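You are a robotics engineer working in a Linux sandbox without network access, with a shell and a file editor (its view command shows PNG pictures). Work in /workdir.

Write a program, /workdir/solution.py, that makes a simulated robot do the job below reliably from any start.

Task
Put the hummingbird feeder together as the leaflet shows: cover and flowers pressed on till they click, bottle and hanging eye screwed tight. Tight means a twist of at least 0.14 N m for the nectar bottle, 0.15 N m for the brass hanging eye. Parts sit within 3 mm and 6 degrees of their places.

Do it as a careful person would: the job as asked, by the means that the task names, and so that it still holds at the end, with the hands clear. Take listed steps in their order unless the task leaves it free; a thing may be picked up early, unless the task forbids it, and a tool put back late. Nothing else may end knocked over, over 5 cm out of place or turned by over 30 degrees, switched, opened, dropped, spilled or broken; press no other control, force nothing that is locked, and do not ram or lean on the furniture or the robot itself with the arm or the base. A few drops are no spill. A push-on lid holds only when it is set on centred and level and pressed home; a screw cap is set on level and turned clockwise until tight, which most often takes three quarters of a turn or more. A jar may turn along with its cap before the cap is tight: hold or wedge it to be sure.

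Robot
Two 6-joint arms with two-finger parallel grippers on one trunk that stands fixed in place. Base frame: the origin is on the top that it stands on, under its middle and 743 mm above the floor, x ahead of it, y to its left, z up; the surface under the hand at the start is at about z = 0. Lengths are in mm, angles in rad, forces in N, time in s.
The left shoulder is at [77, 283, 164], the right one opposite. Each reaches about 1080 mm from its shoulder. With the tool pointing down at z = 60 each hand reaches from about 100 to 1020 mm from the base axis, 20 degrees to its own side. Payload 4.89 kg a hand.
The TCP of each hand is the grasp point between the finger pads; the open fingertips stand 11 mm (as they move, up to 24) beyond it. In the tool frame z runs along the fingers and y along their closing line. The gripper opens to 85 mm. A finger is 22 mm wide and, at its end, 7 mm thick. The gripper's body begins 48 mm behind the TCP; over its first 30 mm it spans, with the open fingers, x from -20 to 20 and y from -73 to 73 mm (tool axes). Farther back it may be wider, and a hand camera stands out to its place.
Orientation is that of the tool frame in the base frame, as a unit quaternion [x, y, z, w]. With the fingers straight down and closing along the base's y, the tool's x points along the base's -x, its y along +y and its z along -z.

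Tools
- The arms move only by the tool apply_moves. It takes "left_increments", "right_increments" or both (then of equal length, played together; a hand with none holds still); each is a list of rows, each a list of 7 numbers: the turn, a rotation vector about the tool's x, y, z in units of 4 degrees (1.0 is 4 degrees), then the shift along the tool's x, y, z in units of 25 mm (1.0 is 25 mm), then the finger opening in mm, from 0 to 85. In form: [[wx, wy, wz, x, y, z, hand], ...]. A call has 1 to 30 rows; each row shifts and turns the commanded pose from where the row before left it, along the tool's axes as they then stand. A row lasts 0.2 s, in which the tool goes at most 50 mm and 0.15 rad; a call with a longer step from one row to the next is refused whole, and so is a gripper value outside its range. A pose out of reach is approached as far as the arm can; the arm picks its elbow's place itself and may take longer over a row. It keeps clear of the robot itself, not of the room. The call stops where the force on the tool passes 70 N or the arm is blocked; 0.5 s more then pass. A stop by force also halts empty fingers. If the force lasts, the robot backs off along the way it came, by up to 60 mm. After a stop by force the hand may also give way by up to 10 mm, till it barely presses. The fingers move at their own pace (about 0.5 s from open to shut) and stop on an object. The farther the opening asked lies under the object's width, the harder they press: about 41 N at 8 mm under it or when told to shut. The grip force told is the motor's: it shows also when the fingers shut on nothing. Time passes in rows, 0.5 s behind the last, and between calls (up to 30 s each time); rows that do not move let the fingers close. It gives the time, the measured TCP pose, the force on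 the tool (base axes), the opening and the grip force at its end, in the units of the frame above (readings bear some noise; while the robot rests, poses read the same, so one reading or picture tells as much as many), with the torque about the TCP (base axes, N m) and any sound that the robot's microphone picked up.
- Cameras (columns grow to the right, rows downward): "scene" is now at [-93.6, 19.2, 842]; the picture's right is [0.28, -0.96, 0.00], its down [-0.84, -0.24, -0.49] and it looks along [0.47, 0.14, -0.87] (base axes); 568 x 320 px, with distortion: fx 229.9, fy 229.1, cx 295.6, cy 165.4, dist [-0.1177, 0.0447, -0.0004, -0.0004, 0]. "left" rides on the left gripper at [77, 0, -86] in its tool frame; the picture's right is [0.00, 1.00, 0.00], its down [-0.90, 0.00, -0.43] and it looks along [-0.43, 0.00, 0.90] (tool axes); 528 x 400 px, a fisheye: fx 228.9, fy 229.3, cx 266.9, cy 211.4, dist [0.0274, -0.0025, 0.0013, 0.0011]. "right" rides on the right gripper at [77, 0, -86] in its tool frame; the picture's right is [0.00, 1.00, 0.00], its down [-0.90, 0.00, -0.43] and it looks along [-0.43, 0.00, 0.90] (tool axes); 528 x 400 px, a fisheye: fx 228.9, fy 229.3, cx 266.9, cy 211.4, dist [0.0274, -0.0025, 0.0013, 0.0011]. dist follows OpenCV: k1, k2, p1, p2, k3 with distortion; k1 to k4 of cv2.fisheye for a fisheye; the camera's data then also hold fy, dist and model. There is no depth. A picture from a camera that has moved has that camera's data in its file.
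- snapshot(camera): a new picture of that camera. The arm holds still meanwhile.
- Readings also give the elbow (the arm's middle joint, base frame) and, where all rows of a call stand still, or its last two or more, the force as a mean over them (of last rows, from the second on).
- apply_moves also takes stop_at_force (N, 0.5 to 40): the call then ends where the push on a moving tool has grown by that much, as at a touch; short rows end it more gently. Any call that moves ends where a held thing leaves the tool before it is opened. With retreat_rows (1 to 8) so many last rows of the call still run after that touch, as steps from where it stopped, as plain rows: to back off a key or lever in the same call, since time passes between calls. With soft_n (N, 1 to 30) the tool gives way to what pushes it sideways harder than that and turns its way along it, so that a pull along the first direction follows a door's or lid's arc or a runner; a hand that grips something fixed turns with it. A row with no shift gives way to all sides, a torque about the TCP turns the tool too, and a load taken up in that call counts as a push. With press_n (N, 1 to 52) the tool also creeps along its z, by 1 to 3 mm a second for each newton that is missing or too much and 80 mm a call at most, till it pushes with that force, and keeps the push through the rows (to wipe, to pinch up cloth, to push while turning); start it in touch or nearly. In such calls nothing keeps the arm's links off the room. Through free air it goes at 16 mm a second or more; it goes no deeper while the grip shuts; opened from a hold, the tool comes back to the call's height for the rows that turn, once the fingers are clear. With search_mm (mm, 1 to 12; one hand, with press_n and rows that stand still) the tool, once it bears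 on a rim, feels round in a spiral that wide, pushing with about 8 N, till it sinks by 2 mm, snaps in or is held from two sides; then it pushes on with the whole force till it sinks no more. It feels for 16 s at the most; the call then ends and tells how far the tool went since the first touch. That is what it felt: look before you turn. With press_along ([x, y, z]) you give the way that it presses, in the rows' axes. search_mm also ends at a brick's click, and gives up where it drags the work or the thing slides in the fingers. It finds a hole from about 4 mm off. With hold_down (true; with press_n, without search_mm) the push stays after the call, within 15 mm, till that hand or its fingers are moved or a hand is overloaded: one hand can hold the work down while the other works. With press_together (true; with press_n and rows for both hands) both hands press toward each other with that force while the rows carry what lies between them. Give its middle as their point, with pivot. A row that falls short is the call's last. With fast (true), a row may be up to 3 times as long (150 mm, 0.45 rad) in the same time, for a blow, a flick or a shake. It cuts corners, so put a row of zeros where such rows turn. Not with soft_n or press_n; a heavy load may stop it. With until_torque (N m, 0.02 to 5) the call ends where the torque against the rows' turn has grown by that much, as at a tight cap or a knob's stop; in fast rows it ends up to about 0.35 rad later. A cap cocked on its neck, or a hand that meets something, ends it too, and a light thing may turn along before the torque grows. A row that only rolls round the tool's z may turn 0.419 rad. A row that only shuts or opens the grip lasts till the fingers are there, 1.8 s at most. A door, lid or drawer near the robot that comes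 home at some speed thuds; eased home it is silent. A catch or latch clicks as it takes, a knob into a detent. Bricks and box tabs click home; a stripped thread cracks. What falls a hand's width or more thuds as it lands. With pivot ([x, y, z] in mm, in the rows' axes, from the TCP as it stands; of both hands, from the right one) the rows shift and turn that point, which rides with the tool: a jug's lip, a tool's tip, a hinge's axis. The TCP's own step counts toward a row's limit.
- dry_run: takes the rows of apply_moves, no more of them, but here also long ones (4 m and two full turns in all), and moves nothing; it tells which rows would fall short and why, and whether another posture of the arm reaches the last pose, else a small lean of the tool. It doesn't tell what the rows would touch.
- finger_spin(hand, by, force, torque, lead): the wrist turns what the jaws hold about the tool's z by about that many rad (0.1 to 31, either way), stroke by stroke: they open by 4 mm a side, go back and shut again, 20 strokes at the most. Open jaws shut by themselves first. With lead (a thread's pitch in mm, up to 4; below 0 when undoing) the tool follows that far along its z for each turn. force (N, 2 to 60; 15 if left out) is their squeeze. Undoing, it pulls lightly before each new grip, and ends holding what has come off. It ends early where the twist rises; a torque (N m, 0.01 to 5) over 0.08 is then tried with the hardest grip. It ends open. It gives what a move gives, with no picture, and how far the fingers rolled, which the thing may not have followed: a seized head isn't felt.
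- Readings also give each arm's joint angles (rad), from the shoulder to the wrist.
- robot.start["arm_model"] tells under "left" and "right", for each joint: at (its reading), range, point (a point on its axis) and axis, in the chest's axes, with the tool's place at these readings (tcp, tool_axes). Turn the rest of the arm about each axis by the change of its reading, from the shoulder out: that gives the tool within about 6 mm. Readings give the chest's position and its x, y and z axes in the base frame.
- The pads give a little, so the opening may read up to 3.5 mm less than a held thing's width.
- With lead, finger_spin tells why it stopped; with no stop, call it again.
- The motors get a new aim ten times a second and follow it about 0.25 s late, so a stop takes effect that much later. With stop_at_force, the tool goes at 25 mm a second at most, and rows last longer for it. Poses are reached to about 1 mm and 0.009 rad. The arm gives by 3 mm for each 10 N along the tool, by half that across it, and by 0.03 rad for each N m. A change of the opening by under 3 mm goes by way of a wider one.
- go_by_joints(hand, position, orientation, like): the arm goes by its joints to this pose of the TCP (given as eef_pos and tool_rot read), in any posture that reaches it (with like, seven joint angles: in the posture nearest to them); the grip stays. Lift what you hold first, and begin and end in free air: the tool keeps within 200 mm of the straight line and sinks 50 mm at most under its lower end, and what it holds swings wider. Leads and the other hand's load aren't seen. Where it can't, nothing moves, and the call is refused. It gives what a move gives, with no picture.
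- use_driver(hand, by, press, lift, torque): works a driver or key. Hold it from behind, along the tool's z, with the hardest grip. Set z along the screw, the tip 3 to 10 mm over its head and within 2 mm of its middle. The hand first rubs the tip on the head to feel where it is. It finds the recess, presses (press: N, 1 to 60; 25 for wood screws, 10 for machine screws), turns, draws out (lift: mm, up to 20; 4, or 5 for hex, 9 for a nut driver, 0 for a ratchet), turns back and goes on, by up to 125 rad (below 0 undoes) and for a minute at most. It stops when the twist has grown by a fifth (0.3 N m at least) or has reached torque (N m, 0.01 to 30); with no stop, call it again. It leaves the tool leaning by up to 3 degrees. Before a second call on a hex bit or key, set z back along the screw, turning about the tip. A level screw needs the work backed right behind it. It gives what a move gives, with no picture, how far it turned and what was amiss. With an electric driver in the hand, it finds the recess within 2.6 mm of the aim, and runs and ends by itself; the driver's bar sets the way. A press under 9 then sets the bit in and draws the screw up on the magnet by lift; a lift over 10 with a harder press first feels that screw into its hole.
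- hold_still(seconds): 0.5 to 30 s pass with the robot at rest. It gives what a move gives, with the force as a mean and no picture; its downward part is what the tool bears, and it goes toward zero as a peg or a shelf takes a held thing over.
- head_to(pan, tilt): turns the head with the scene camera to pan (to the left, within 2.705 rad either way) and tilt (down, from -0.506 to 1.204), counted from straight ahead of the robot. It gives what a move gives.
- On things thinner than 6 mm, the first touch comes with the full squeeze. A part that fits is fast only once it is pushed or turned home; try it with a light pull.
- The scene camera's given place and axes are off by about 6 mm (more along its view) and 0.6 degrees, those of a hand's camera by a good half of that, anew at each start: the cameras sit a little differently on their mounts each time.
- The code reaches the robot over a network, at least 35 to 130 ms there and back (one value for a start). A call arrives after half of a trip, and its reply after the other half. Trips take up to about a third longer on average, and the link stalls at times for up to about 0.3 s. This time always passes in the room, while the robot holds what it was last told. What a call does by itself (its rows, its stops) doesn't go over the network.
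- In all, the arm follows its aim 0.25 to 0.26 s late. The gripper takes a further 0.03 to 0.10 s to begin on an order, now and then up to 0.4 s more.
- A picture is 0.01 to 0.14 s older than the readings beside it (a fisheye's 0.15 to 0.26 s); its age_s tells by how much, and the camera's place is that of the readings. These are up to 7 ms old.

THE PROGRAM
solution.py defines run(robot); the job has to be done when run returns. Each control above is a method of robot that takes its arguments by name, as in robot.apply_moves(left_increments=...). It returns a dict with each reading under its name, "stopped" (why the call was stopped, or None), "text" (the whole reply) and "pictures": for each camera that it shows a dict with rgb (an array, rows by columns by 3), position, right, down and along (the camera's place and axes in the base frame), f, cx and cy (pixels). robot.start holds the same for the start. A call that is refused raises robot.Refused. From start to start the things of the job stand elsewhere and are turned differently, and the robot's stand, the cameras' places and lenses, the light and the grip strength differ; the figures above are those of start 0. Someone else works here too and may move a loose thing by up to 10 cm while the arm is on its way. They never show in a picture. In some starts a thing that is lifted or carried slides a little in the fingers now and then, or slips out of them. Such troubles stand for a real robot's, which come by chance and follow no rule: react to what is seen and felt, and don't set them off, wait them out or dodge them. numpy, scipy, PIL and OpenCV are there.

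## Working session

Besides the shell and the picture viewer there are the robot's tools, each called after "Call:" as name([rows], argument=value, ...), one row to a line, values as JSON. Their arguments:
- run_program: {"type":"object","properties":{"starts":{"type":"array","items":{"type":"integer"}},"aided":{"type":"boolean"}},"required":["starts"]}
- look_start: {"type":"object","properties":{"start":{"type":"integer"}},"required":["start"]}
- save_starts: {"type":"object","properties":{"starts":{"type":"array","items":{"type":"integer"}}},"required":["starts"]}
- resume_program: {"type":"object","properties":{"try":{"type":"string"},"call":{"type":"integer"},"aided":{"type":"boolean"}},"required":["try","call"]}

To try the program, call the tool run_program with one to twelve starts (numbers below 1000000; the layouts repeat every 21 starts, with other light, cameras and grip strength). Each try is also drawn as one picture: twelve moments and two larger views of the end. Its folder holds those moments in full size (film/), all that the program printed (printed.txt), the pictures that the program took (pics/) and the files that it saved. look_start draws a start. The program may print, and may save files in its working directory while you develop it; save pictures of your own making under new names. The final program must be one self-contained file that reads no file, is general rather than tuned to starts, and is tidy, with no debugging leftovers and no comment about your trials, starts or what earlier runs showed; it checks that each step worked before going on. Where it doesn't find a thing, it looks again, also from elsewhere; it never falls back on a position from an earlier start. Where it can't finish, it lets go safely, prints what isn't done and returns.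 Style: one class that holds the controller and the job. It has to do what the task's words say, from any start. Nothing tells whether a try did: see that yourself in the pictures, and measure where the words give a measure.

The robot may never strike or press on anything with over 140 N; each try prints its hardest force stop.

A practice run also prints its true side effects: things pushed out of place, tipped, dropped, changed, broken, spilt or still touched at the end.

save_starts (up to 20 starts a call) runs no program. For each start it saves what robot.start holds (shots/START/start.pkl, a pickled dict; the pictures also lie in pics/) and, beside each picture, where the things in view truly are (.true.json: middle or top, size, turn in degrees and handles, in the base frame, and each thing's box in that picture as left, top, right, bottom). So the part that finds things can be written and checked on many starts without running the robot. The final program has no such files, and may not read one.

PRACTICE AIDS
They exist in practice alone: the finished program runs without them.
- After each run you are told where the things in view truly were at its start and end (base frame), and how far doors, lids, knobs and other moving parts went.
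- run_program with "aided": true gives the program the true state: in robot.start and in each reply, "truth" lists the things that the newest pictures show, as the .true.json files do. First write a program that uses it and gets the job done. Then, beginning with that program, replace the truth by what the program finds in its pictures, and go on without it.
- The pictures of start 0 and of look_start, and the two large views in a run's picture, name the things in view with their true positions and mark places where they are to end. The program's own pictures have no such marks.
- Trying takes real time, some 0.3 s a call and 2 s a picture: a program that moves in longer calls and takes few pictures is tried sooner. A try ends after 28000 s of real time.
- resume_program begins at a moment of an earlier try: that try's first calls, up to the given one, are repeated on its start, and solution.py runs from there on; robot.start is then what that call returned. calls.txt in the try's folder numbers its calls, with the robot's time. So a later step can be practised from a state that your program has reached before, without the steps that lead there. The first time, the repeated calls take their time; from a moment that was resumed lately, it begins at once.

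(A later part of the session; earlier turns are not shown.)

View /workdir/runs/036_start60/film.png

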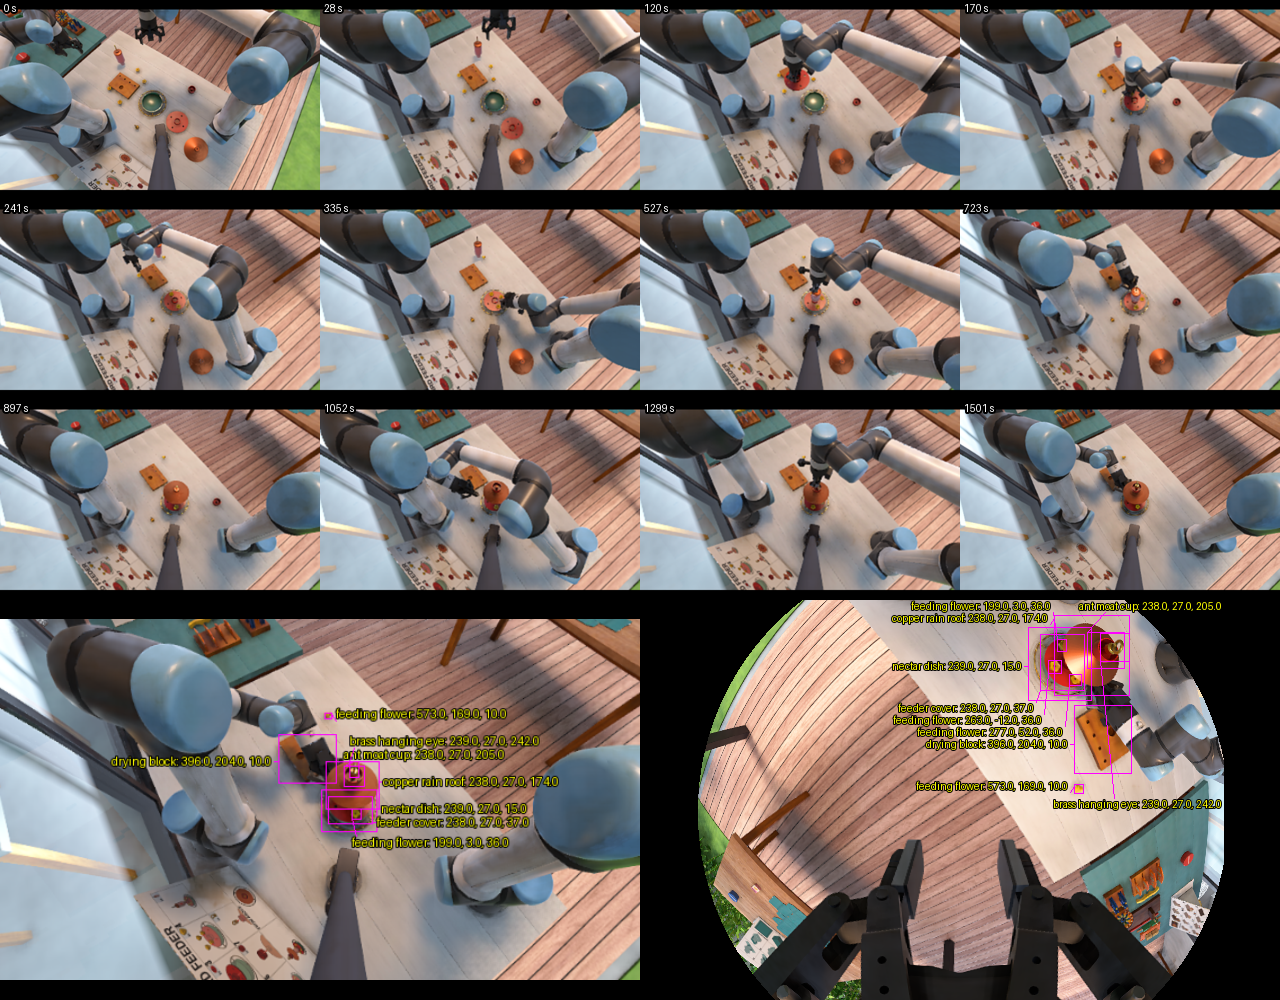

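```bash
cd /workdir && ls && wc -l src/* && cat build.sh && cat ed.py
```

```text
build.sh
col.py
dev.py
drytest.py
e1.py
e10.py
e11.py
e12.py
e13.py
e14.py
e15.py
e2.py
e3.py
e4.py
e5.py
e6.py
e7.py
e8.py
e9.py
ed.py
fake.py
lib.py
meas.py
mont.py
pics
pr.sh
rect.py
runs
shots
show.py
sm.sh
solution.py
src
start0
t1.py
t10.py
t11.py
t12.py
t13.py
t14.py
t15.py
t16.py
t17.py
t18.py
t19.py
t2.py
t20.py
t21.py
t22.py
t23.py
t24.py
t25.py
t26.py
t27.py
t28.py
t29.py
t3.py
t30.py
t31.py
t32.py
t33.py
t34.py
t4.py
t5.py
t6.py
t7.py
t8.py
t9.py
tab.py
v
x1.py
x2.py
x3.py
x4.py
x5.py
x6.py
x7.py
x8.py
   79 src/a_head.py
  149 src/b_parts.py
   83 src/c_camera.py
  166 src/d_arm.py
  197 src/e_vision.py
   85 src/f_edges.py
  191 src/g1_motion.py
  191 src/g2_seeing.py
  263 src/g3_handling.py
  308 src/g4_job.py
 1712 total
#!/bin/bash
# build.sh [tail.py]: solution.py from src (+ a development tail)
cd /workdir; cat src/*.py > solution.py; for t in "$@"; do cat $t >> solution.py; done
import re
def sub(f,old,new):
    p='/workdir/src/'+f.removesuffix('.py')+'.py';s=open(p).read();assert s.count(old)==1,(f,old,s.count(old));open(p,'w').write(s.replace(old,new))
def fn(f,name,new):
    """replace a function or method by name"""
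    p='/workdir/src/'+f.removesuffix('.py')+'.py';s=open(p).read();m=re.search(r'^( *)def '+name+r'\(',s,re.M);ind=m.group(1)
    e=re.search(r'^ {0,%d}(?=[^\s])'%len(ind),s[m.end():].split('\n',1)[1],re.M)
    off=m.end()+len(s[m.end():].split('\n',1)[0])+1
    end=off+e.start() if e else len(s)
    body=s[m.start():end];tail=body[len(body.rstrip('\n')):]
    open(p,'w').write(s[:m.start()]+(new.strip('\n')+tail if new else '')+s[end:])
```

```bash
cd /workdir && cat src/g4_job*
```

```text
    # ------------------------------------------------------------ putting parts on

    def seats(self, kind):
        """Poses in which a part of this kind is home on the feeder as it now stands."""
        base, places, spins = self.feeder[:2][-1].pose, [np.zeros(3)], YAWS[::6] if kind == "cover" else YAWS
        if kind == "flower":
            filled = [thing.pose[:3, 3] for thing in self.feeder if thing.kind == "flower"]
            places = [hole for hole in HOLES if all(np.linalg.norm(apply(base, hole) - flower) > 25 for flower in filled)]
        elif kind in ("roof", "cup", "eye"):
            places = [apply(inverse(base) @ thing.pose, 192 * UP) for thing in self.feeder if thing.kind == "bottle"] or places
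        return np.array([frame([*apply(base, place)[:2], FITS[kind][3]], turn(UP * (yaw_of(base) + spin)))
                         for place in places for spin in spins])

    def over_seat(self, part):
        return min(gap(seat, part.pose) for seat in self.seats(part.kind)) < 8

    def bring(self, part):
        """Carries the held part to the feeder, measures both, and holds the part over its seat. Gives that seat."""
        hand, (rim, _, _, home) = part.hand, FITS[part.kind]
        aside = 45 + max(radius for radius, _ in SHAPES[part.kind]["profile"])
        for number in range(4):
            tools = self.seats(part.kind) @ inverse(part.in_hand)
            clear = self.feeder_top() + 22 - home
            rise = max(clear, self.feeder_top() + 0.9 * aside - tools[0, 2, 3]) + 50 * number
            lookouts = (tools + frame(rise * UP) - np.eye(4)) @ frame([-aside, 0, 0])
            room = np.minimum(self.workable(hand, tools, 0.5, part.width + 8), self.workable(hand, lookouts))
            cost = abs(self.roll(hand, tools) - (2.6 if part.kind in PITCH else self.roll(hand) / 2)) - 0.5 * np.minimum(room, 6)
            for k in [k for k in np.argsort(cost) if room[k] >= 0][:4]:
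                if self.travel(hand, lookouts[k], [tools[k]]):
                    break
            else:
                raise RuntimeError(f"no way to the feeder with the {NAMES[part.kind]}")
            view = self.look(hand)
            if not self.fit_held(view) or np.pi - tilt_of(part.in_hand) > (0.12 if part.kind in PITCH else 0.5):
                raise RuntimeError(f"the {NAMES[part.kind]} has turned in the fingers")
            if self.fit_feeder([view]):
                seat = self.seats(part.kind)[k]
                tool = seat @ inverse(part.in_hand)
                if gap(tool, tools[k]) < 30 and np.linalg.norm(turn_vector(tool[:3, :3] @ tools[k][:3, :3].T)) < 0.35:
                    self.move(hand, shifted(tool, clear * UP), 15.0)
                    self.carried()
                    return seat
        raise RuntimeError("the feeder is not to be seen")

    def hold_at(self, pose):
        """Brings the held part's foot over the place of this pose."""
        part = self.held
        for _ in range(3):
            error = (pose - self.carried())[:3, 3]
            if np.linalg.norm(error * [1, 1, 0.3]) < 0.45 * FITS[part.kind][2]:
                return
            self.move(part.hand, pose @ inverse(part.in_hand), 6.0, stop_at_force=4.0)

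    def tap(self, part, aim, depth):
        """Lowers the held part from this pose until it touches, by this depth at most. Gives its pose then."""
        self.hold_at(aim)
        force = 4.0 if part.kind in SNAPS else 2.5
        return self.lower(shifted(self.carried(), (aim[2, 3] - depth - part.pose[2, 3]) * UP), force, 0.8)

    def feel_in(self, part, seat):
        """Taps the held part on the likeliest spots round its seat. Tells whether it sank in, and else lifts it clear."""
        rim, sink, capture, home = FITS[part.kind]
        spots = np.stack(np.meshgrid(*[np.arange(-4, 4.1, 0.25)] * 2), -1).reshape(-1, 2)
        belief = (1 + (spots ** 2).sum(1) / 2.5) ** -3
        catches = np.exp(-(np.linalg.norm(spots[:, None] - spots, axis=-1) / capture) ** 4)
        start = rim + 5
        if part.kind == "eye":
            rim = self.tap(part, shifted(seat, [4, 0, start - home]), 10)[2, 3]
            start = rim + 2.5
        for _ in range(12):
            if part.pose[2, 3] < start:
                self.lift(start - part.pose[2, 3])
            pose = self.tap(part, shifted(seat, [*spots[np.argmax(catches @ belief)], start - home]), start - rim + sink + 2.5)
            if pose[2, 3] < rim - 0.6 * sink:
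                return True
            belief *= 1 - 0.85 * np.exp(-(np.linalg.norm(spots - (pose - seat)[:2, 3], axis=1) / capture) ** 4)
            rim = max(rim, pose[2, 3] - 0.3)
            start = rim + 2.5
        self.lift(self.feeder_top() + 22 - part.pose[2, 3])
        return False

    def clicked(self, part):
        return "snap" in self.sounds[part.heard:]

    def sprung(self):
        """Whether a snap joint was heard to spring open and not to take again."""
        pops = self.sounds.count("pop")
        return pops > 0 and self.sounds.count("snap") - pops < sum(thing.kind in SNAPS for thing in self.feeder)

    def press(self, part):
        """Lowers the held part to its seat. Pushes harder each time until it clicks, if it is to click."""
        home = FITS[part.kind][3]
        for force in (4.0, 5.5, 7.0, 9.0) if part.kind in SNAPS else (2.5,):
            if self.carried()[2, 3] > home + 8:
                self.lower(shifted(part.pose, (home + 5 - part.pose[2, 3]) * UP), 2.5, 2.0)
            self.lower(shifted(part.pose, (home - 6 - part.pose[2, 3]) * UP), force, 0.5)
            if part.kind not in SNAPS or self.clicked(part) and part.pose[2, 3] < home + 2.5:
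                return
            self.lift(1.0)

    def twist(self, part, angle, step, **options):
        """Turns the held part clockwise about the thread's axis. Gives the torque against that."""
        pose = self.carried()
        angles = yaw_of(pose) - np.linspace(0, angle, int(angle / step) + 2)[1:31]
        poses = [frame([*part.axis, pose[2, 3]], turn(UP * each)) @ inverse(part.in_hand) for each in angles]
        self.play(part.hand, poses, **options)
        self.carried()
        return self.reading[part.hand + "_ft_torque"][2]

    def wind_back(self, part, firmly):
        """Lets go of a part that is being screwed on, turns the wrist back and takes hold again.

        The eye's ring can also be turned between fingers that stay a little apart, which does not rock the feeder.
        """
        hand, (height, depth, width) = part.hand, TWIST_GRIPS[part.kind]
        back = np.pi * (self.roll(hand) < -0.7) + part.slack * firmly if part.kind == "eye" else 2.75 - self.roll(hand)
        axes, count = turn(UP * (yaw_of(self.tool(hand)) + np.pi + back)), int(back / 0.35) + 1
        part.level = np.clip(self.carried()[2, 3] - 0.5 * bool(part.slack), FITS[part.kind][3], part.level)
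        part.grip, part.opening, part.slack = height * UP, 42.0, 0.0 if firmly else 0.26
        part.in_hand = inverse(frame((height - depth + fingertip(width)) * UP, fingers_down(0)))
        self.release(part)
        self.call("apply_moves", **{hand + "_increments": [[0, 0, -np.degrees(back) / 4 / count, 0, 0, 0, part.opening]] * count})
        if firmly and self.fit_feeder([self.look(hand)]):
            if not self.over_seat(part):
                raise RuntimeError(f"the feeder has shifted under the {NAMES[part.kind]}")
            part.axis = self.seats(part.kind)[0, :2, 3]
        self.settle(hand, frame([*part.axis, part.level], axes) @ inverse(part.in_hand), 0.7 if firmly else 1.2)
        if firmly:
            self.shut(hand, width)
        else:
            self.fingers(hand, width + 12, width + 6)
        part.width = self.width(hand)

    def screw(self, part):
        """Turns the held part, stroke by stroke until it resists and then in short steps. Tells whether it got tight.

        A push from above keeps the dish from turning along. The turning ends at once if a snap joint springs open.
        """
        hand, torques, turned, pops = part.hand, [], 0.0, self.sounds.count("pop")
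        self.square(part)
        part.axis, part.level, part.slack = self.carried()[:2, 3], part.pose[2, 3], 0.0
        while turned < 2 * np.pi * (2 + 6 / PITCH[part.kind]) and len(torques) < 30 and self.sounds.count("pop") == pops:
            before = self.roll(hand)
            if before < -2.5 or torques and (part.slack or part.grip[2] != TWIST_GRIPS[part.kind][0]):
                self.wind_back(part, bool(torques) or part.kind != "eye")
            elif torques:
                torques.append(self.twist(part, 0.06, 0.031, press_n=4.0 + 0.15 * max(len(torques) - 12, 0)))
            else:
                options = dict(until_torque=0.06) if part.slack else dict(until_torque=0.08, press_n=2.5)
                self.twist(part, before + 2.75, 0.135, **options)
                torques = [0.0] * bool(self.reading["stopped"] or part.slack and turned > 8 * np.pi)
            turned += max(before - self.roll(hand), 0.06)
            if sum(sorted(torques[-6:])[-3:]) > 3 * TIGHT:
                return True
            if len(torques) > 4 and np.mean(torques[-4:]) < 0.05:
                torques = []
        return False

    def poke(self, hand, spots):
        """Presses lightly with the shut fingers on one of these spots of the feeder, reaching in from the side."""
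        poses = []
        for spot, lean, aside in itertools.product(spots, (0.6, 0.8, 0.95), (0.0, -0.4, 0.4)):
            inward = self.feeder[0].pose[:3, 3] - spot
            axes = fingers_down(np.arctan2(inward[1], inward[0]) + aside, lean)
            poses.append(frame(spot + 9 * UP - axes @ [11, 0, fingertip(0)], axes))
        poses = np.array(poses)
        room = np.minimum(self.workable(hand, poses, 0.0), self.workable(hand, poses + frame(-9 * UP) - np.eye(4), -15.0))
        room[self.workable(hand, poses @ frame(-HOVER * UP), 8.0) < 0] = -1
        for k in [k for k in np.argsort(0.5 * abs(self.roll(hand, poses)) - np.minimum(room, 8)) if room[k] >= 0][:6]:
            if self.travel(hand, poses[k] @ frame(-HOVER * UP), [poses[k]]):
                if not self.move(hand, poses[k], 8.0, stop_at_force=3.0):
                    self.settle(hand, poses[k], 1.0)
                    for force in (4.0, 7.0):
                        if self.sprung():
                            self.move(hand, shifted(poses[k], -15 * UP), 0.6, stop_at_force=force)
                            self.move(hand, shifted(self.tool(hand), 4 * UP))
                return self.back_off(hand)

    def snap_back(self, hand):
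        """Presses on the cover, and then on each flower, until a joint that has sprung open clicks again."""
        self.calibrate(hand)
        self.view_feeder(hand, 40, 200 + self.feeder_top() / 3, 0.8, 0.0)
        self.fingers(hand, 0)
        between = apply(self.feeder[1].pose, HOLES @ turn(UP * np.pi / 4))
        for spots in [between] + [apply(thing.pose, [15.5 * UP]) for thing in self.feeder if thing.kind == "flower"]:
            if self.sprung():
                self.poke(hand, spots)
        self.fingers(hand, 42)

    def mend(self):
        for hand in ("right", "left"):
            if self.sprung():
                self.attempt(self.snap_back, hand, 2)

    def inspect(self, part):
        """Looks at a part that was put on and measures how high it sits. Tells whether it is on the feeder."""
        home, left_at = FITS[part.kind][3], part.pose[2, 3]
        part.pose = frame(min(self.seats(part.kind), key=lambda seat: gap(seat, part.pose))[:3, 3], turn(UP * yaw_of(part.pose)))
        self.feeder.append(part)
        for roll in (self.roll(part.hand) / 2, 2.0, -2.0):
            views = self.view_feeder(part.hand, middle_of(part.kind, part.pose)[2], 170 + extent(part.kind)[1], 0.8, roll)
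            trials = []
            for above in {0, 3, max(round(left_at - home), 0)}:
                trial = SimpleNamespace(kind=part.kind, pose=shifted(part.pose, above * UP))
                agreement = fit_edges(views, [([trial], frame(trial.pose[:3, 3]), [0.2, 0.2, 3, 0, 0, 0])], self.others(part))
                trials.append((agreement * (self.shows(trial, views[0]) > 0.2), trial.pose[2, 3]))
            if max(trials)[0] > 0.3:
                part.pose[2, 3] = max(trials)[1]
                return True
        self.feeder.remove(part)
        part.pose = frame(part.pose[:3, 3] * [1, 1, 0])
        return False

    def grip_again(self, part):
        """Takes hold of a part that is on the feeder but not yet home."""
        choice = self.best_grasp(part, [part.hand])
        if choice:
            self.fingers(part.hand, choice[2])
        if not (choice and self.travel(part.hand, choice[1] @ frame(-HOVER * UP)) and self.fit_feeder([self.look(part.hand)])):
            raise RuntimeError(f"no way back to the {NAMES[part.kind]}")
        self.grip(part, *(self.best_grasp(part, [part.hand]) or choice))
        self.feeder.remove(part)

    def mount(self, kind):
        """Puts one part on the feeder, makes it fast, and checks by ear and by sight that it is home."""
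        self.mend()
        part, fresh = self.feeder[-1], self.feeder[-1].fast
        if fresh:
            part = self.fetch(kind)
            part.heard = len(self.sounds)
            part.seated = any(self.feel_in(part, self.bring(part)) for _ in range(3))
            if not part.seated:
                raise RuntimeError(f"the {NAMES[kind]} does not go in")
        else:
            self.grip_again(part)
        if kind in PITCH:
            taken = self.screw(part)
        else:
            self.press(part)
            taken = kind not in SNAPS or self.clicked(part)
        part.opening = part.width + 8 if kind == "flower" else part.opening
        self.let_go()
        if not self.inspect(part):
            raise RuntimeError(f"the {NAMES[kind]} did not stay on")
        part.fast = (taken or kind in SNAPS and not fresh) and part.pose[2, 3] < FITS[kind][3] + 2.0 + self.clicked(part)
        if not part.fast:
            raise RuntimeError(f"the {NAMES[kind]} is not home yet")
        if not taken:
            print(f"The {NAMES[kind]} looks home, but was not heard to click.")
        part.pose[2, 3] = FITS[kind][3]

    def recover(self):
        """Leaves the hands empty and free after a step that went wrong. A part that is in its seat stays there."""
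        if self.held and self.held.seated:
            self.held, self.dropped = None, self.held
        for _ in range(3):
            try:
                if self.held:
                    over_feeder = gap(self.carried(), self.feeder[0].pose) < 60
                    self.lift(max(self.feeder_top() + 20 - self.held.pose[2, 3], 0) * over_feeder)
                    self.put_down()
            except (RuntimeError, self.robot.Refused) as trouble:
                print(f"While setting a part down: {trouble}")
        if self.held:
            self.lower(shifted(self.held.pose, -(self.held.pose[2, 3] + 20) * UP), 3.0, 4.0)
            self.let_go()
        part, self.dropped = self.dropped, None
        if part:
            self.release(part)
            self.back_off(part.hand)
            if not ((part.seated or self.over_seat(part)) and self.inspect(part)):
                part.pose = frame(part.pose[:3, 3] * [1, 1, 0])

    def attempt(self, step, kind, times):
        """Tries a step until it works. Tells whether it did."""
        for _ in range(times):
            try:
                step(kind)
                return True
            except (RuntimeError, self.robot.Refused) as trouble:
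                print(f"Trying again: {trouble}")
                self.recover()
        return False

    def assemble(self):
        self.survey()
        for number, kind in enumerate(ORDER):
            for later in ORDER[number + 1:] if kind == "bottle" else ():
                self.attempt(self.set_out, later, 3)
            if not self.attempt(self.mount, kind, 8):
                raise RuntimeError("still to go on: " + ", ".join(NAMES[kind] for kind in ORDER[number:]))
        self.mend()
        if self.sprung():
            raise RuntimeError("all parts are on, but a snap joint has sprung open")

    def run(self):
        try:
            self.assemble()
            print("The feeder is put together.")
        except (RuntimeError, self.robot.Refused) as trouble:
            print(f"Not done: {trouble}")
        for hand in HANDS:
            self.park(hand)


def run(robot):
    FeederJob(robot).run()
```

```bash
cd /workdir && cat src/g3_handling*
```

```text
    # ------------------------------------------------------------ picking up and putting down

    def grasps(self, part, lean):
        """Tool poses (stance, offset on the pad) that hold a part with this extra lean, their costs, and the part's width."""
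        tilt, bearing = tilt_of(part.pose), np.arctan2(part.pose[1, 2], part.pose[0, 2])
        height, deepest, width = GRIPS[part.kind][-1 if tilt > 0.3 else 0]
        point, leans = apply(part.pose, height * UP), {lean, -lean}
        lowest = point[2] - deepest if tilt <= 0.3 else self.floor_at(point) + 1.8
        if tilt > 2.6:
            stances = [(yaw, way * (0.75 - lean), 0) for yaw in YAWS for way in (-1, 1)]
        elif tilt > 0.3:
            stances = [(bearing + np.pi * (way > 0), way * tilt / 2 + more, 0) for way in (-1, 1) for more in leans]
        elif part.kind == "eye":
            stances = [(yaw_of(part.pose) + half + askew, slope, 12 * abs(askew))
                       for half in (0, np.pi) for askew in (0, -0.3, 0.3, -0.6, 0.6) for slope in leans]
        else:
            stances = [(yaw, slope, 0) for yaw in YAWS for slope in leans]
        poses, costs = [], []
        for (yaw, slope, cost), side in itertools.product(stances, (0, -4, 4, -7, 7)):
            axes = fingers_down(yaw, slope)
            corner = 11 * abs(axes[2, 0]) + side * axes[2, 0]
            depth = min(deepest, (point[2] - lowest - corner) / np.cos(slope))
            sound = depth > -1 and abs(slope) < 1.1 and (slope or not side or part.kind not in PITCH)
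            poses.append(frame(point - axes @ [side, 0, fingertip(width) - depth], axes))
            costs.append(cost + 0.5 * abs(side) + 0.6 * (deepest - depth) if sound else np.inf)
        return np.reshape(poses, (-1, 5, 4, 4)), np.reshape(costs, (-1, 5)), width

    def best_grasp(self, part, hands):
        """The hand, pose, opening and width of the roomiest grasp among those that lean least, or None."""
        for squeeze, lean in itertools.product((0.0, SQUEEZE), (0.0, 0.2, 0.4, 0.6)):
            poses, costs, width = self.grasps(part, lean)
            ways = poses[:, :, None] @ np.array([frame(-back * UP) for back in (0, 15, 40, HOVER)])
            options, efforts = [], {}
            for hand in hands:
                room = self.workable(hand, ways[:, 0, ::3].reshape(-1, 4, 4), -50.0, width + 15, squeeze).reshape(-1, 2).min(1)
                for tool_z in part.shunned[hand]:
                    room[poses[:, 0, :3, 2] @ tool_z > 0.985] = -1
                roll = self.roll(hand, poses[:, 0])
                effort = 0.5 * abs(roll - self.roll(hand)) + 0.5 * abs(roll) + 3 * hands.index(hand) - 0.1 * np.minimum(room, 12)
                efforts[hand] = np.where(room >= 0, effort, np.inf)
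            for extra in (15, 9):
                opening = max(width, 27 if part.kind == "eye" else 15) + extra
                balls = placed_balls(ways.reshape(-1, 4, 4), hand_balls(opening)).reshape(costs.size, -1, 4)
                room = self.room_from_things(balls, [part]).reshape(costs.shape)
                own = distance_to(part.kind, apply(inverse(part.pose), balls[..., :3])) - balls[..., 3]
                fits = (room > 1) & (own.min(1).reshape(costs.shape) > -0.5)
                for hand in hands:
                    cost = np.where(fits, costs + efforts[hand][:, None] - 1.5 * np.minimum(room, 5) - 0.2 * extra, np.inf)
                    options.append((cost.min(), hand, poses.reshape(-1, 4, 4)[cost.argmin()], opening, width))
            cost, *choice = min(options, key=lambda option: option[0])
            if cost < np.inf:
                return choice
        return None

    def find(self, part):
        """Chooses a hand for a loose part and finds the part with its camera. Gives the hand and its view."""
        hands = sorted(HANDS, key=lambda hand: (hand not in self.calibrated, hand == "left"))
        choice = self.best_grasp(part, hands)
        hand = choice[0] if choice else min(HANDS, key=lambda hand: abs(np.linalg.norm(part.pose[:3, 3] - self.shoulder[hand]) - 550))
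        self.calibrate(hand)
        middle, size = middle_of(part.kind, part.pose), extent(part.kind)[1]
        roll = 1.3 * (part.tries % 3 - 1) * bool(part.tries)
        for distance, slant, aside, reach in ((165 + size, 0.8, 0, 60), (300 + size, 0.5, 0.9, 170), (380 + size, 0.45, -1.5, 400)):
            views = self.look_at(hand, middle, distance, slant, roll + aside)
            if views and self.recognise(part, views, reach):
                if tilt_of(part.pose) > 0.3:
                    views += self.look_at(hand, middle_of(part.kind, part.pose), 165 + size, 0.5, self.roll(hand) - 1.6 * np.sign(self.roll(hand)))
                    self.recognise(part, views, 30)
                return hand, views
        self.survey()
        raise RuntimeError(f"the {NAMES[part.kind]} had to be searched for")

    def hover(self, part):
        """Brings an open hand over a loose part, measuring it until the grasp stands firm. Gives that grasp."""
        hand, views = self.find(part)
        for number in range(5):
            choice = self.best_grasp(part, [hand])
            if choice is None:
                part.shunned[hand].clear()
                raise RuntimeError(f"no room to grip the {NAMES[part.kind]}")
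            _, grasp, opening, _ = choice
            above = grasp @ frame(-HOVER * UP)
            change = inverse(self.tool(hand)) @ above
            if abs(self.command[hand] - opening) > 1:
                self.fingers(hand, opening)
            there = number and np.linalg.norm(change[:3, 3]) < 12 and np.linalg.norm(turn_vector(change[:3, :3])) < 0.6
            if there:
                if np.linalg.norm(change[:3, 3]) > 4 or np.linalg.norm(turn_vector(change[:3, :3])) > 0.1:
                    self.move(hand, above)
                if self.in_reach(hand, straight(above, grasp)):
                    return choice
            if there or not self.travel(hand, above, [grasp]):
                part.shunned[hand].append(grasp[:3, 2])
                raise RuntimeError(f"no way to the {NAMES[part.kind]}")
            view = self.look(hand)
            views = (views[:2] if self.shows(part, view) > 0.25 else []) + [view]
            if not self.recognise(part, views, 30 if len(views) > 1 else 150):
                raise RuntimeError(f"the {NAMES[part.kind]} is no longer where it was")
            for block in self.of_kind("block"):
                if distance_to("block", apply(inverse(block.pose), part.pose[:3, 3])) < 60:
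                    self.refine(block, views, self.others(block))
        raise RuntimeError(f"the {NAMES[part.kind]} does not show clearly")

    def grip(self, part, hand, grasp, opening, width):
        """Goes in from the hovering pose and shuts the fingers on a part."""
        for back, step, within in ((20, 8.0, 1.6), (0, 4.0, 0.9)):
            if self.move(hand, grasp @ frame(-back * UP), step, stop_at_force=4.0):
                self.back_off(hand)
                raise RuntimeError(f"the fingers met something on the way to the {NAMES[part.kind]}")
            self.settle(hand, grasp @ frame(-back * UP), within)
        self.shut(hand, width)
        if not max(width - 4, 2.0) < self.width(hand) < width + 3.5:
            self.fingers(hand, opening)
            self.back_off(hand)
            raise RuntimeError(f"the fingers did not shut on the {NAMES[part.kind]}")
        part.hand, part.width, part.opening, part.seated, self.held = hand, self.width(hand), opening, part in self.feeder, part
        part.grip = GRIPS[part.kind][-1 if tilt_of(part.pose) > 0.3 else 0][0] * UP
        self.square(part)

    def square(self, part):
        """Notes how a part sits in the hand, given that the pads have centred it and lined it up."""
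        pose = inverse(self.tool(part.hand)) @ part.pose
        along = unit(pose[:3, 2] * [1, 0, 1])
        across = unit(pose[:3, 1] - along * (along @ pose[:3, 1]))
        if part.kind == "eye" and part.width < 12:
            across = np.array([0, np.sign(across[1]), 0])
        axes = np.column_stack([np.cross(across, along), across, along])
        part.in_hand = frame(apply(pose, part.grip) * [1, 0, 1] - axes @ part.grip, axes)

    def carried(self):
        """Pose of the held part. Raises an error if it has turned in the fingers or left them."""
        part, width = self.held, self.width(self.held.hand)
        part.pose = self.tool(part.hand) @ part.in_hand
        if width < 2.0:
            self.held, self.dropped = None, part
            raise RuntimeError(f"the {NAMES[part.kind]} slipped out of the fingers")
        if width < part.width - 3.5:
            part.width = width
            raise RuntimeError(f"the {NAMES[part.kind]} turned in the fingers")
        return part.pose

    def fit_held(self, view):
        """Measures how the held part sits in the hand, as it may have slid or swung. Tells whether it was made out."""
        part = self.held
        pivot = frame(apply(self.carried(), part.grip), view["tool"][:3, :3])

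        def fit_from(slide, swing):
            start = shifted(pivot @ frame(axes=turn([0, swing, 0])) @ inverse(pivot) @ part.pose, -slide * UP)
            trial, spread = SimpleNamespace(kind=part.kind, pose=start), [0.9, 0.4, 1.5, 0.01, 0.05 if swing else 0.02, 0.01]
            agreement = fit_edges([view], [([trial], shifted(pivot, -slide * UP), spread)], [], reaches=(8, 5, 3, 2, 1.5, 1.5))
            moved = abs(trial.pose[2, 3] - part.pose[2, 3])
            return agreement - 0.03 * min(moved, 2.5) - 0.002 * moved - 0.07 * bool(swing) - 0.1 * abs(swing), slide, trial.pose

        trials = [fit_from(slide, 0) for slide in (np.arange(0, 40, 4) if part.kind == "bottle" else np.arange(-12, 13, 3))]
        merit, slide, _ = max(trials, key=lambda trial: trial[0])
        slides = () if part.kind == "flower" else (slide,) if merit > 0.42 else (slide, -6, 0, 4, 9)
        trials += [fit_from(slide, swing) for slide in slides for swing in np.arange(-6.5, 7) * 0.13]
        merit, _, part.pose = max(trials, key=lambda trial: trial[0])
        part.in_hand = inverse(view["tool"]) @ part.pose
        return merit > 0.3

    def lift(self, by):
        self.move(self.held.hand, shifted(self.tool(self.held.hand), by * UP), 6.0)
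        self.carried()

    def lower(self, pose, force, step):
        """Lowers the held part towards a pose until it bears on something. Gives the pose it has then."""
        part = self.held
        self.play(part.hand, straight(self.tool(part.hand), pose @ inverse(part.in_hand), step), stop_at_force=force)
        return self.carried()

    def let_go(self):
        part, self.held = self.held, None
        self.release(part)
        self.back_off(part.hand)

    @contextlib.contextmanager
    def at_turn_of(self, part):
        """Meanwhile the parts that go on before this one count as being on the feeder."""
        things, foot, earlier = self.things, self.feeder[0].pose, ORDER[:ORDER.index(part.kind)]
        stack = [SimpleNamespace(kind=kind, pose=shifted(foot, FITS[kind][3] * UP)) for kind in earlier if kind != "flower"]
        self.things = [thing for thing in things if thing.kind not in earlier] + stack
        try:
            yield
        finally:
            self.things = things

    def free_spots(self, part):
        """Places round the feeder where the held part could be set down, the ones that are easy to get at first."""
        middle, size = extent(part.kind)
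        spots = np.vstack([self.feeder[0].pose[:3, 3] + radius * heading(YAWS) for radius in (150, 185, 220)])
        space = np.min([distance_to(thing.kind, apply(inverse(thing.pose), spots + 12 * UP)) for thing in self.others(part)], 0)
        space -= min(size, 72)
        spots, space = spots[space > 12], space[space > 12]
        over = [frame(spot + (2 * middle[2] + 40) * UP, fingers_down(yaw, lean)) for spot in spots for yaw in YAWS[::3] for lean in (0, 0.7)]
        with self.at_turn_of(part):
            handy = (self.workable(part.hand, np.reshape(over, (-1, 4, 4)), 0.0, 60.0) > 5).reshape(-1, 16).mean(1)
        used = sum(np.linalg.norm(spots - spot, axis=1) < 50 for spot in part.spots)
        return spots[np.argsort(np.linalg.norm(spots - part.pose[:3, 3], axis=1) - 6 * np.minimum(space, 70) - 1200 * handy + 200 * used)]

    def put_down(self):
        """Sets the held part on a free spot near the feeder, upright or as near to it as the hand can turn it."""
        part, hand = self.held, self.held.hand
        self.fit_held(self.look(hand))
        lean = np.arctan2(-part.in_hand[0, 2], -part.in_hand[2, 2])
        lean = lean if abs(lean) < 1.15 else 0.8 * np.sign(lean)
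        for spot in self.free_spots(part)[:10]:
            poses = []
            for yaw in YAWS:
                axes = fingers_down(yaw, lean) @ part.in_hand[:3, :3]
                lowest = min((cloud @ axes[2]).min() for _, cloud in solids(part.kind))
                poses.append(frame([*(spot - axes @ extent(part.kind)[0])[:2], -lowest], axes))
            tools = np.array(poses) @ inverse(part.in_hand)
            raised = [tools + frame(8 * UP) - np.eye(4), tools + frame(40 * UP) - np.eye(4), tools @ frame(-HOVER * UP)]
            room = np.min([self.workable(hand, each, 3.0, part.opening) for each in raised], axis=0)
            for k in [k for k in np.argsort(abs(self.roll(hand, tools) - self.roll(hand))) if room[k] >= 0][:6:3]:
                if self.travel(hand, raised[1][k], [tools[k]]):
                    self.move(hand, raised[0][k], 8.0, stop_at_force=4.0)
                    self.settle(hand, raised[0][k])
                    self.lower(shifted(poses[k], -5 * UP), 2.5, 0.7)
                    part.spots.append(spot)
                    return self.let_go()
        raise RuntimeError(f"no free spot for the {NAMES[part.kind]}")

    def pick_up(self, part):
        """Grips a loose part, lifts it clear and draws back the way the hand came."""
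        try:
            self.grip(part, *self.hover(part))
            raised = shifted(self.tool(part.hand), (12 + self.floor_at(part.pose[:3, 3])) * UP)
            self.play(part.hand, [*straight(self.tool(part.hand), raised, 6.0), *straight(raised, raised @ frame(-55 * UP), 12.0)])
            self.carried()
        except RuntimeError:
            part.tries += 1
            raise

    def next_part(self, kind):
        """The loose part of this kind that is to be taken next. Searches the table if none is known."""
        if not self.loose(kind):
            self.survey()
        if not self.loose(kind):
            raise RuntimeError(f"no {NAMES[kind]} was found")
        return min(self.loose(kind), key=lambda part: (part.tries, gap(part.pose, self.feeder[0].pose)))

    def set_out(self, kind):
        """Moves a part to a handy spot if it will be hard to get at once the feeder stands tall."""
        part = self.next_part(kind)
        with self.at_turn_of(part):
            choice = self.best_grasp(part, HANDS)
        if not choice or np.pi - tilt_of(choice[1]) > (0.1 if kind in PITCH else 0.25):
            self.pick_up(part)
            self.put_down()

    def fetch(self, kind):
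        """Ends with a part of this kind hanging straight in the fingers. Sets it down first if it cannot be held so."""
        part = self.next_part(kind)
        for lean in (0.1,) * 5 if kind in PITCH else (0.25, 0.25, 0.45, 0.45, 0.45):
            self.pick_up(part)
            if np.pi - tilt_of(part.in_hand) < lean and tilt_of(part.pose) < 0.15:
                return part
            self.put_down()
        part.tries += 1
        raise RuntimeError(f"the {NAMES[kind]} does not stay upright")
```

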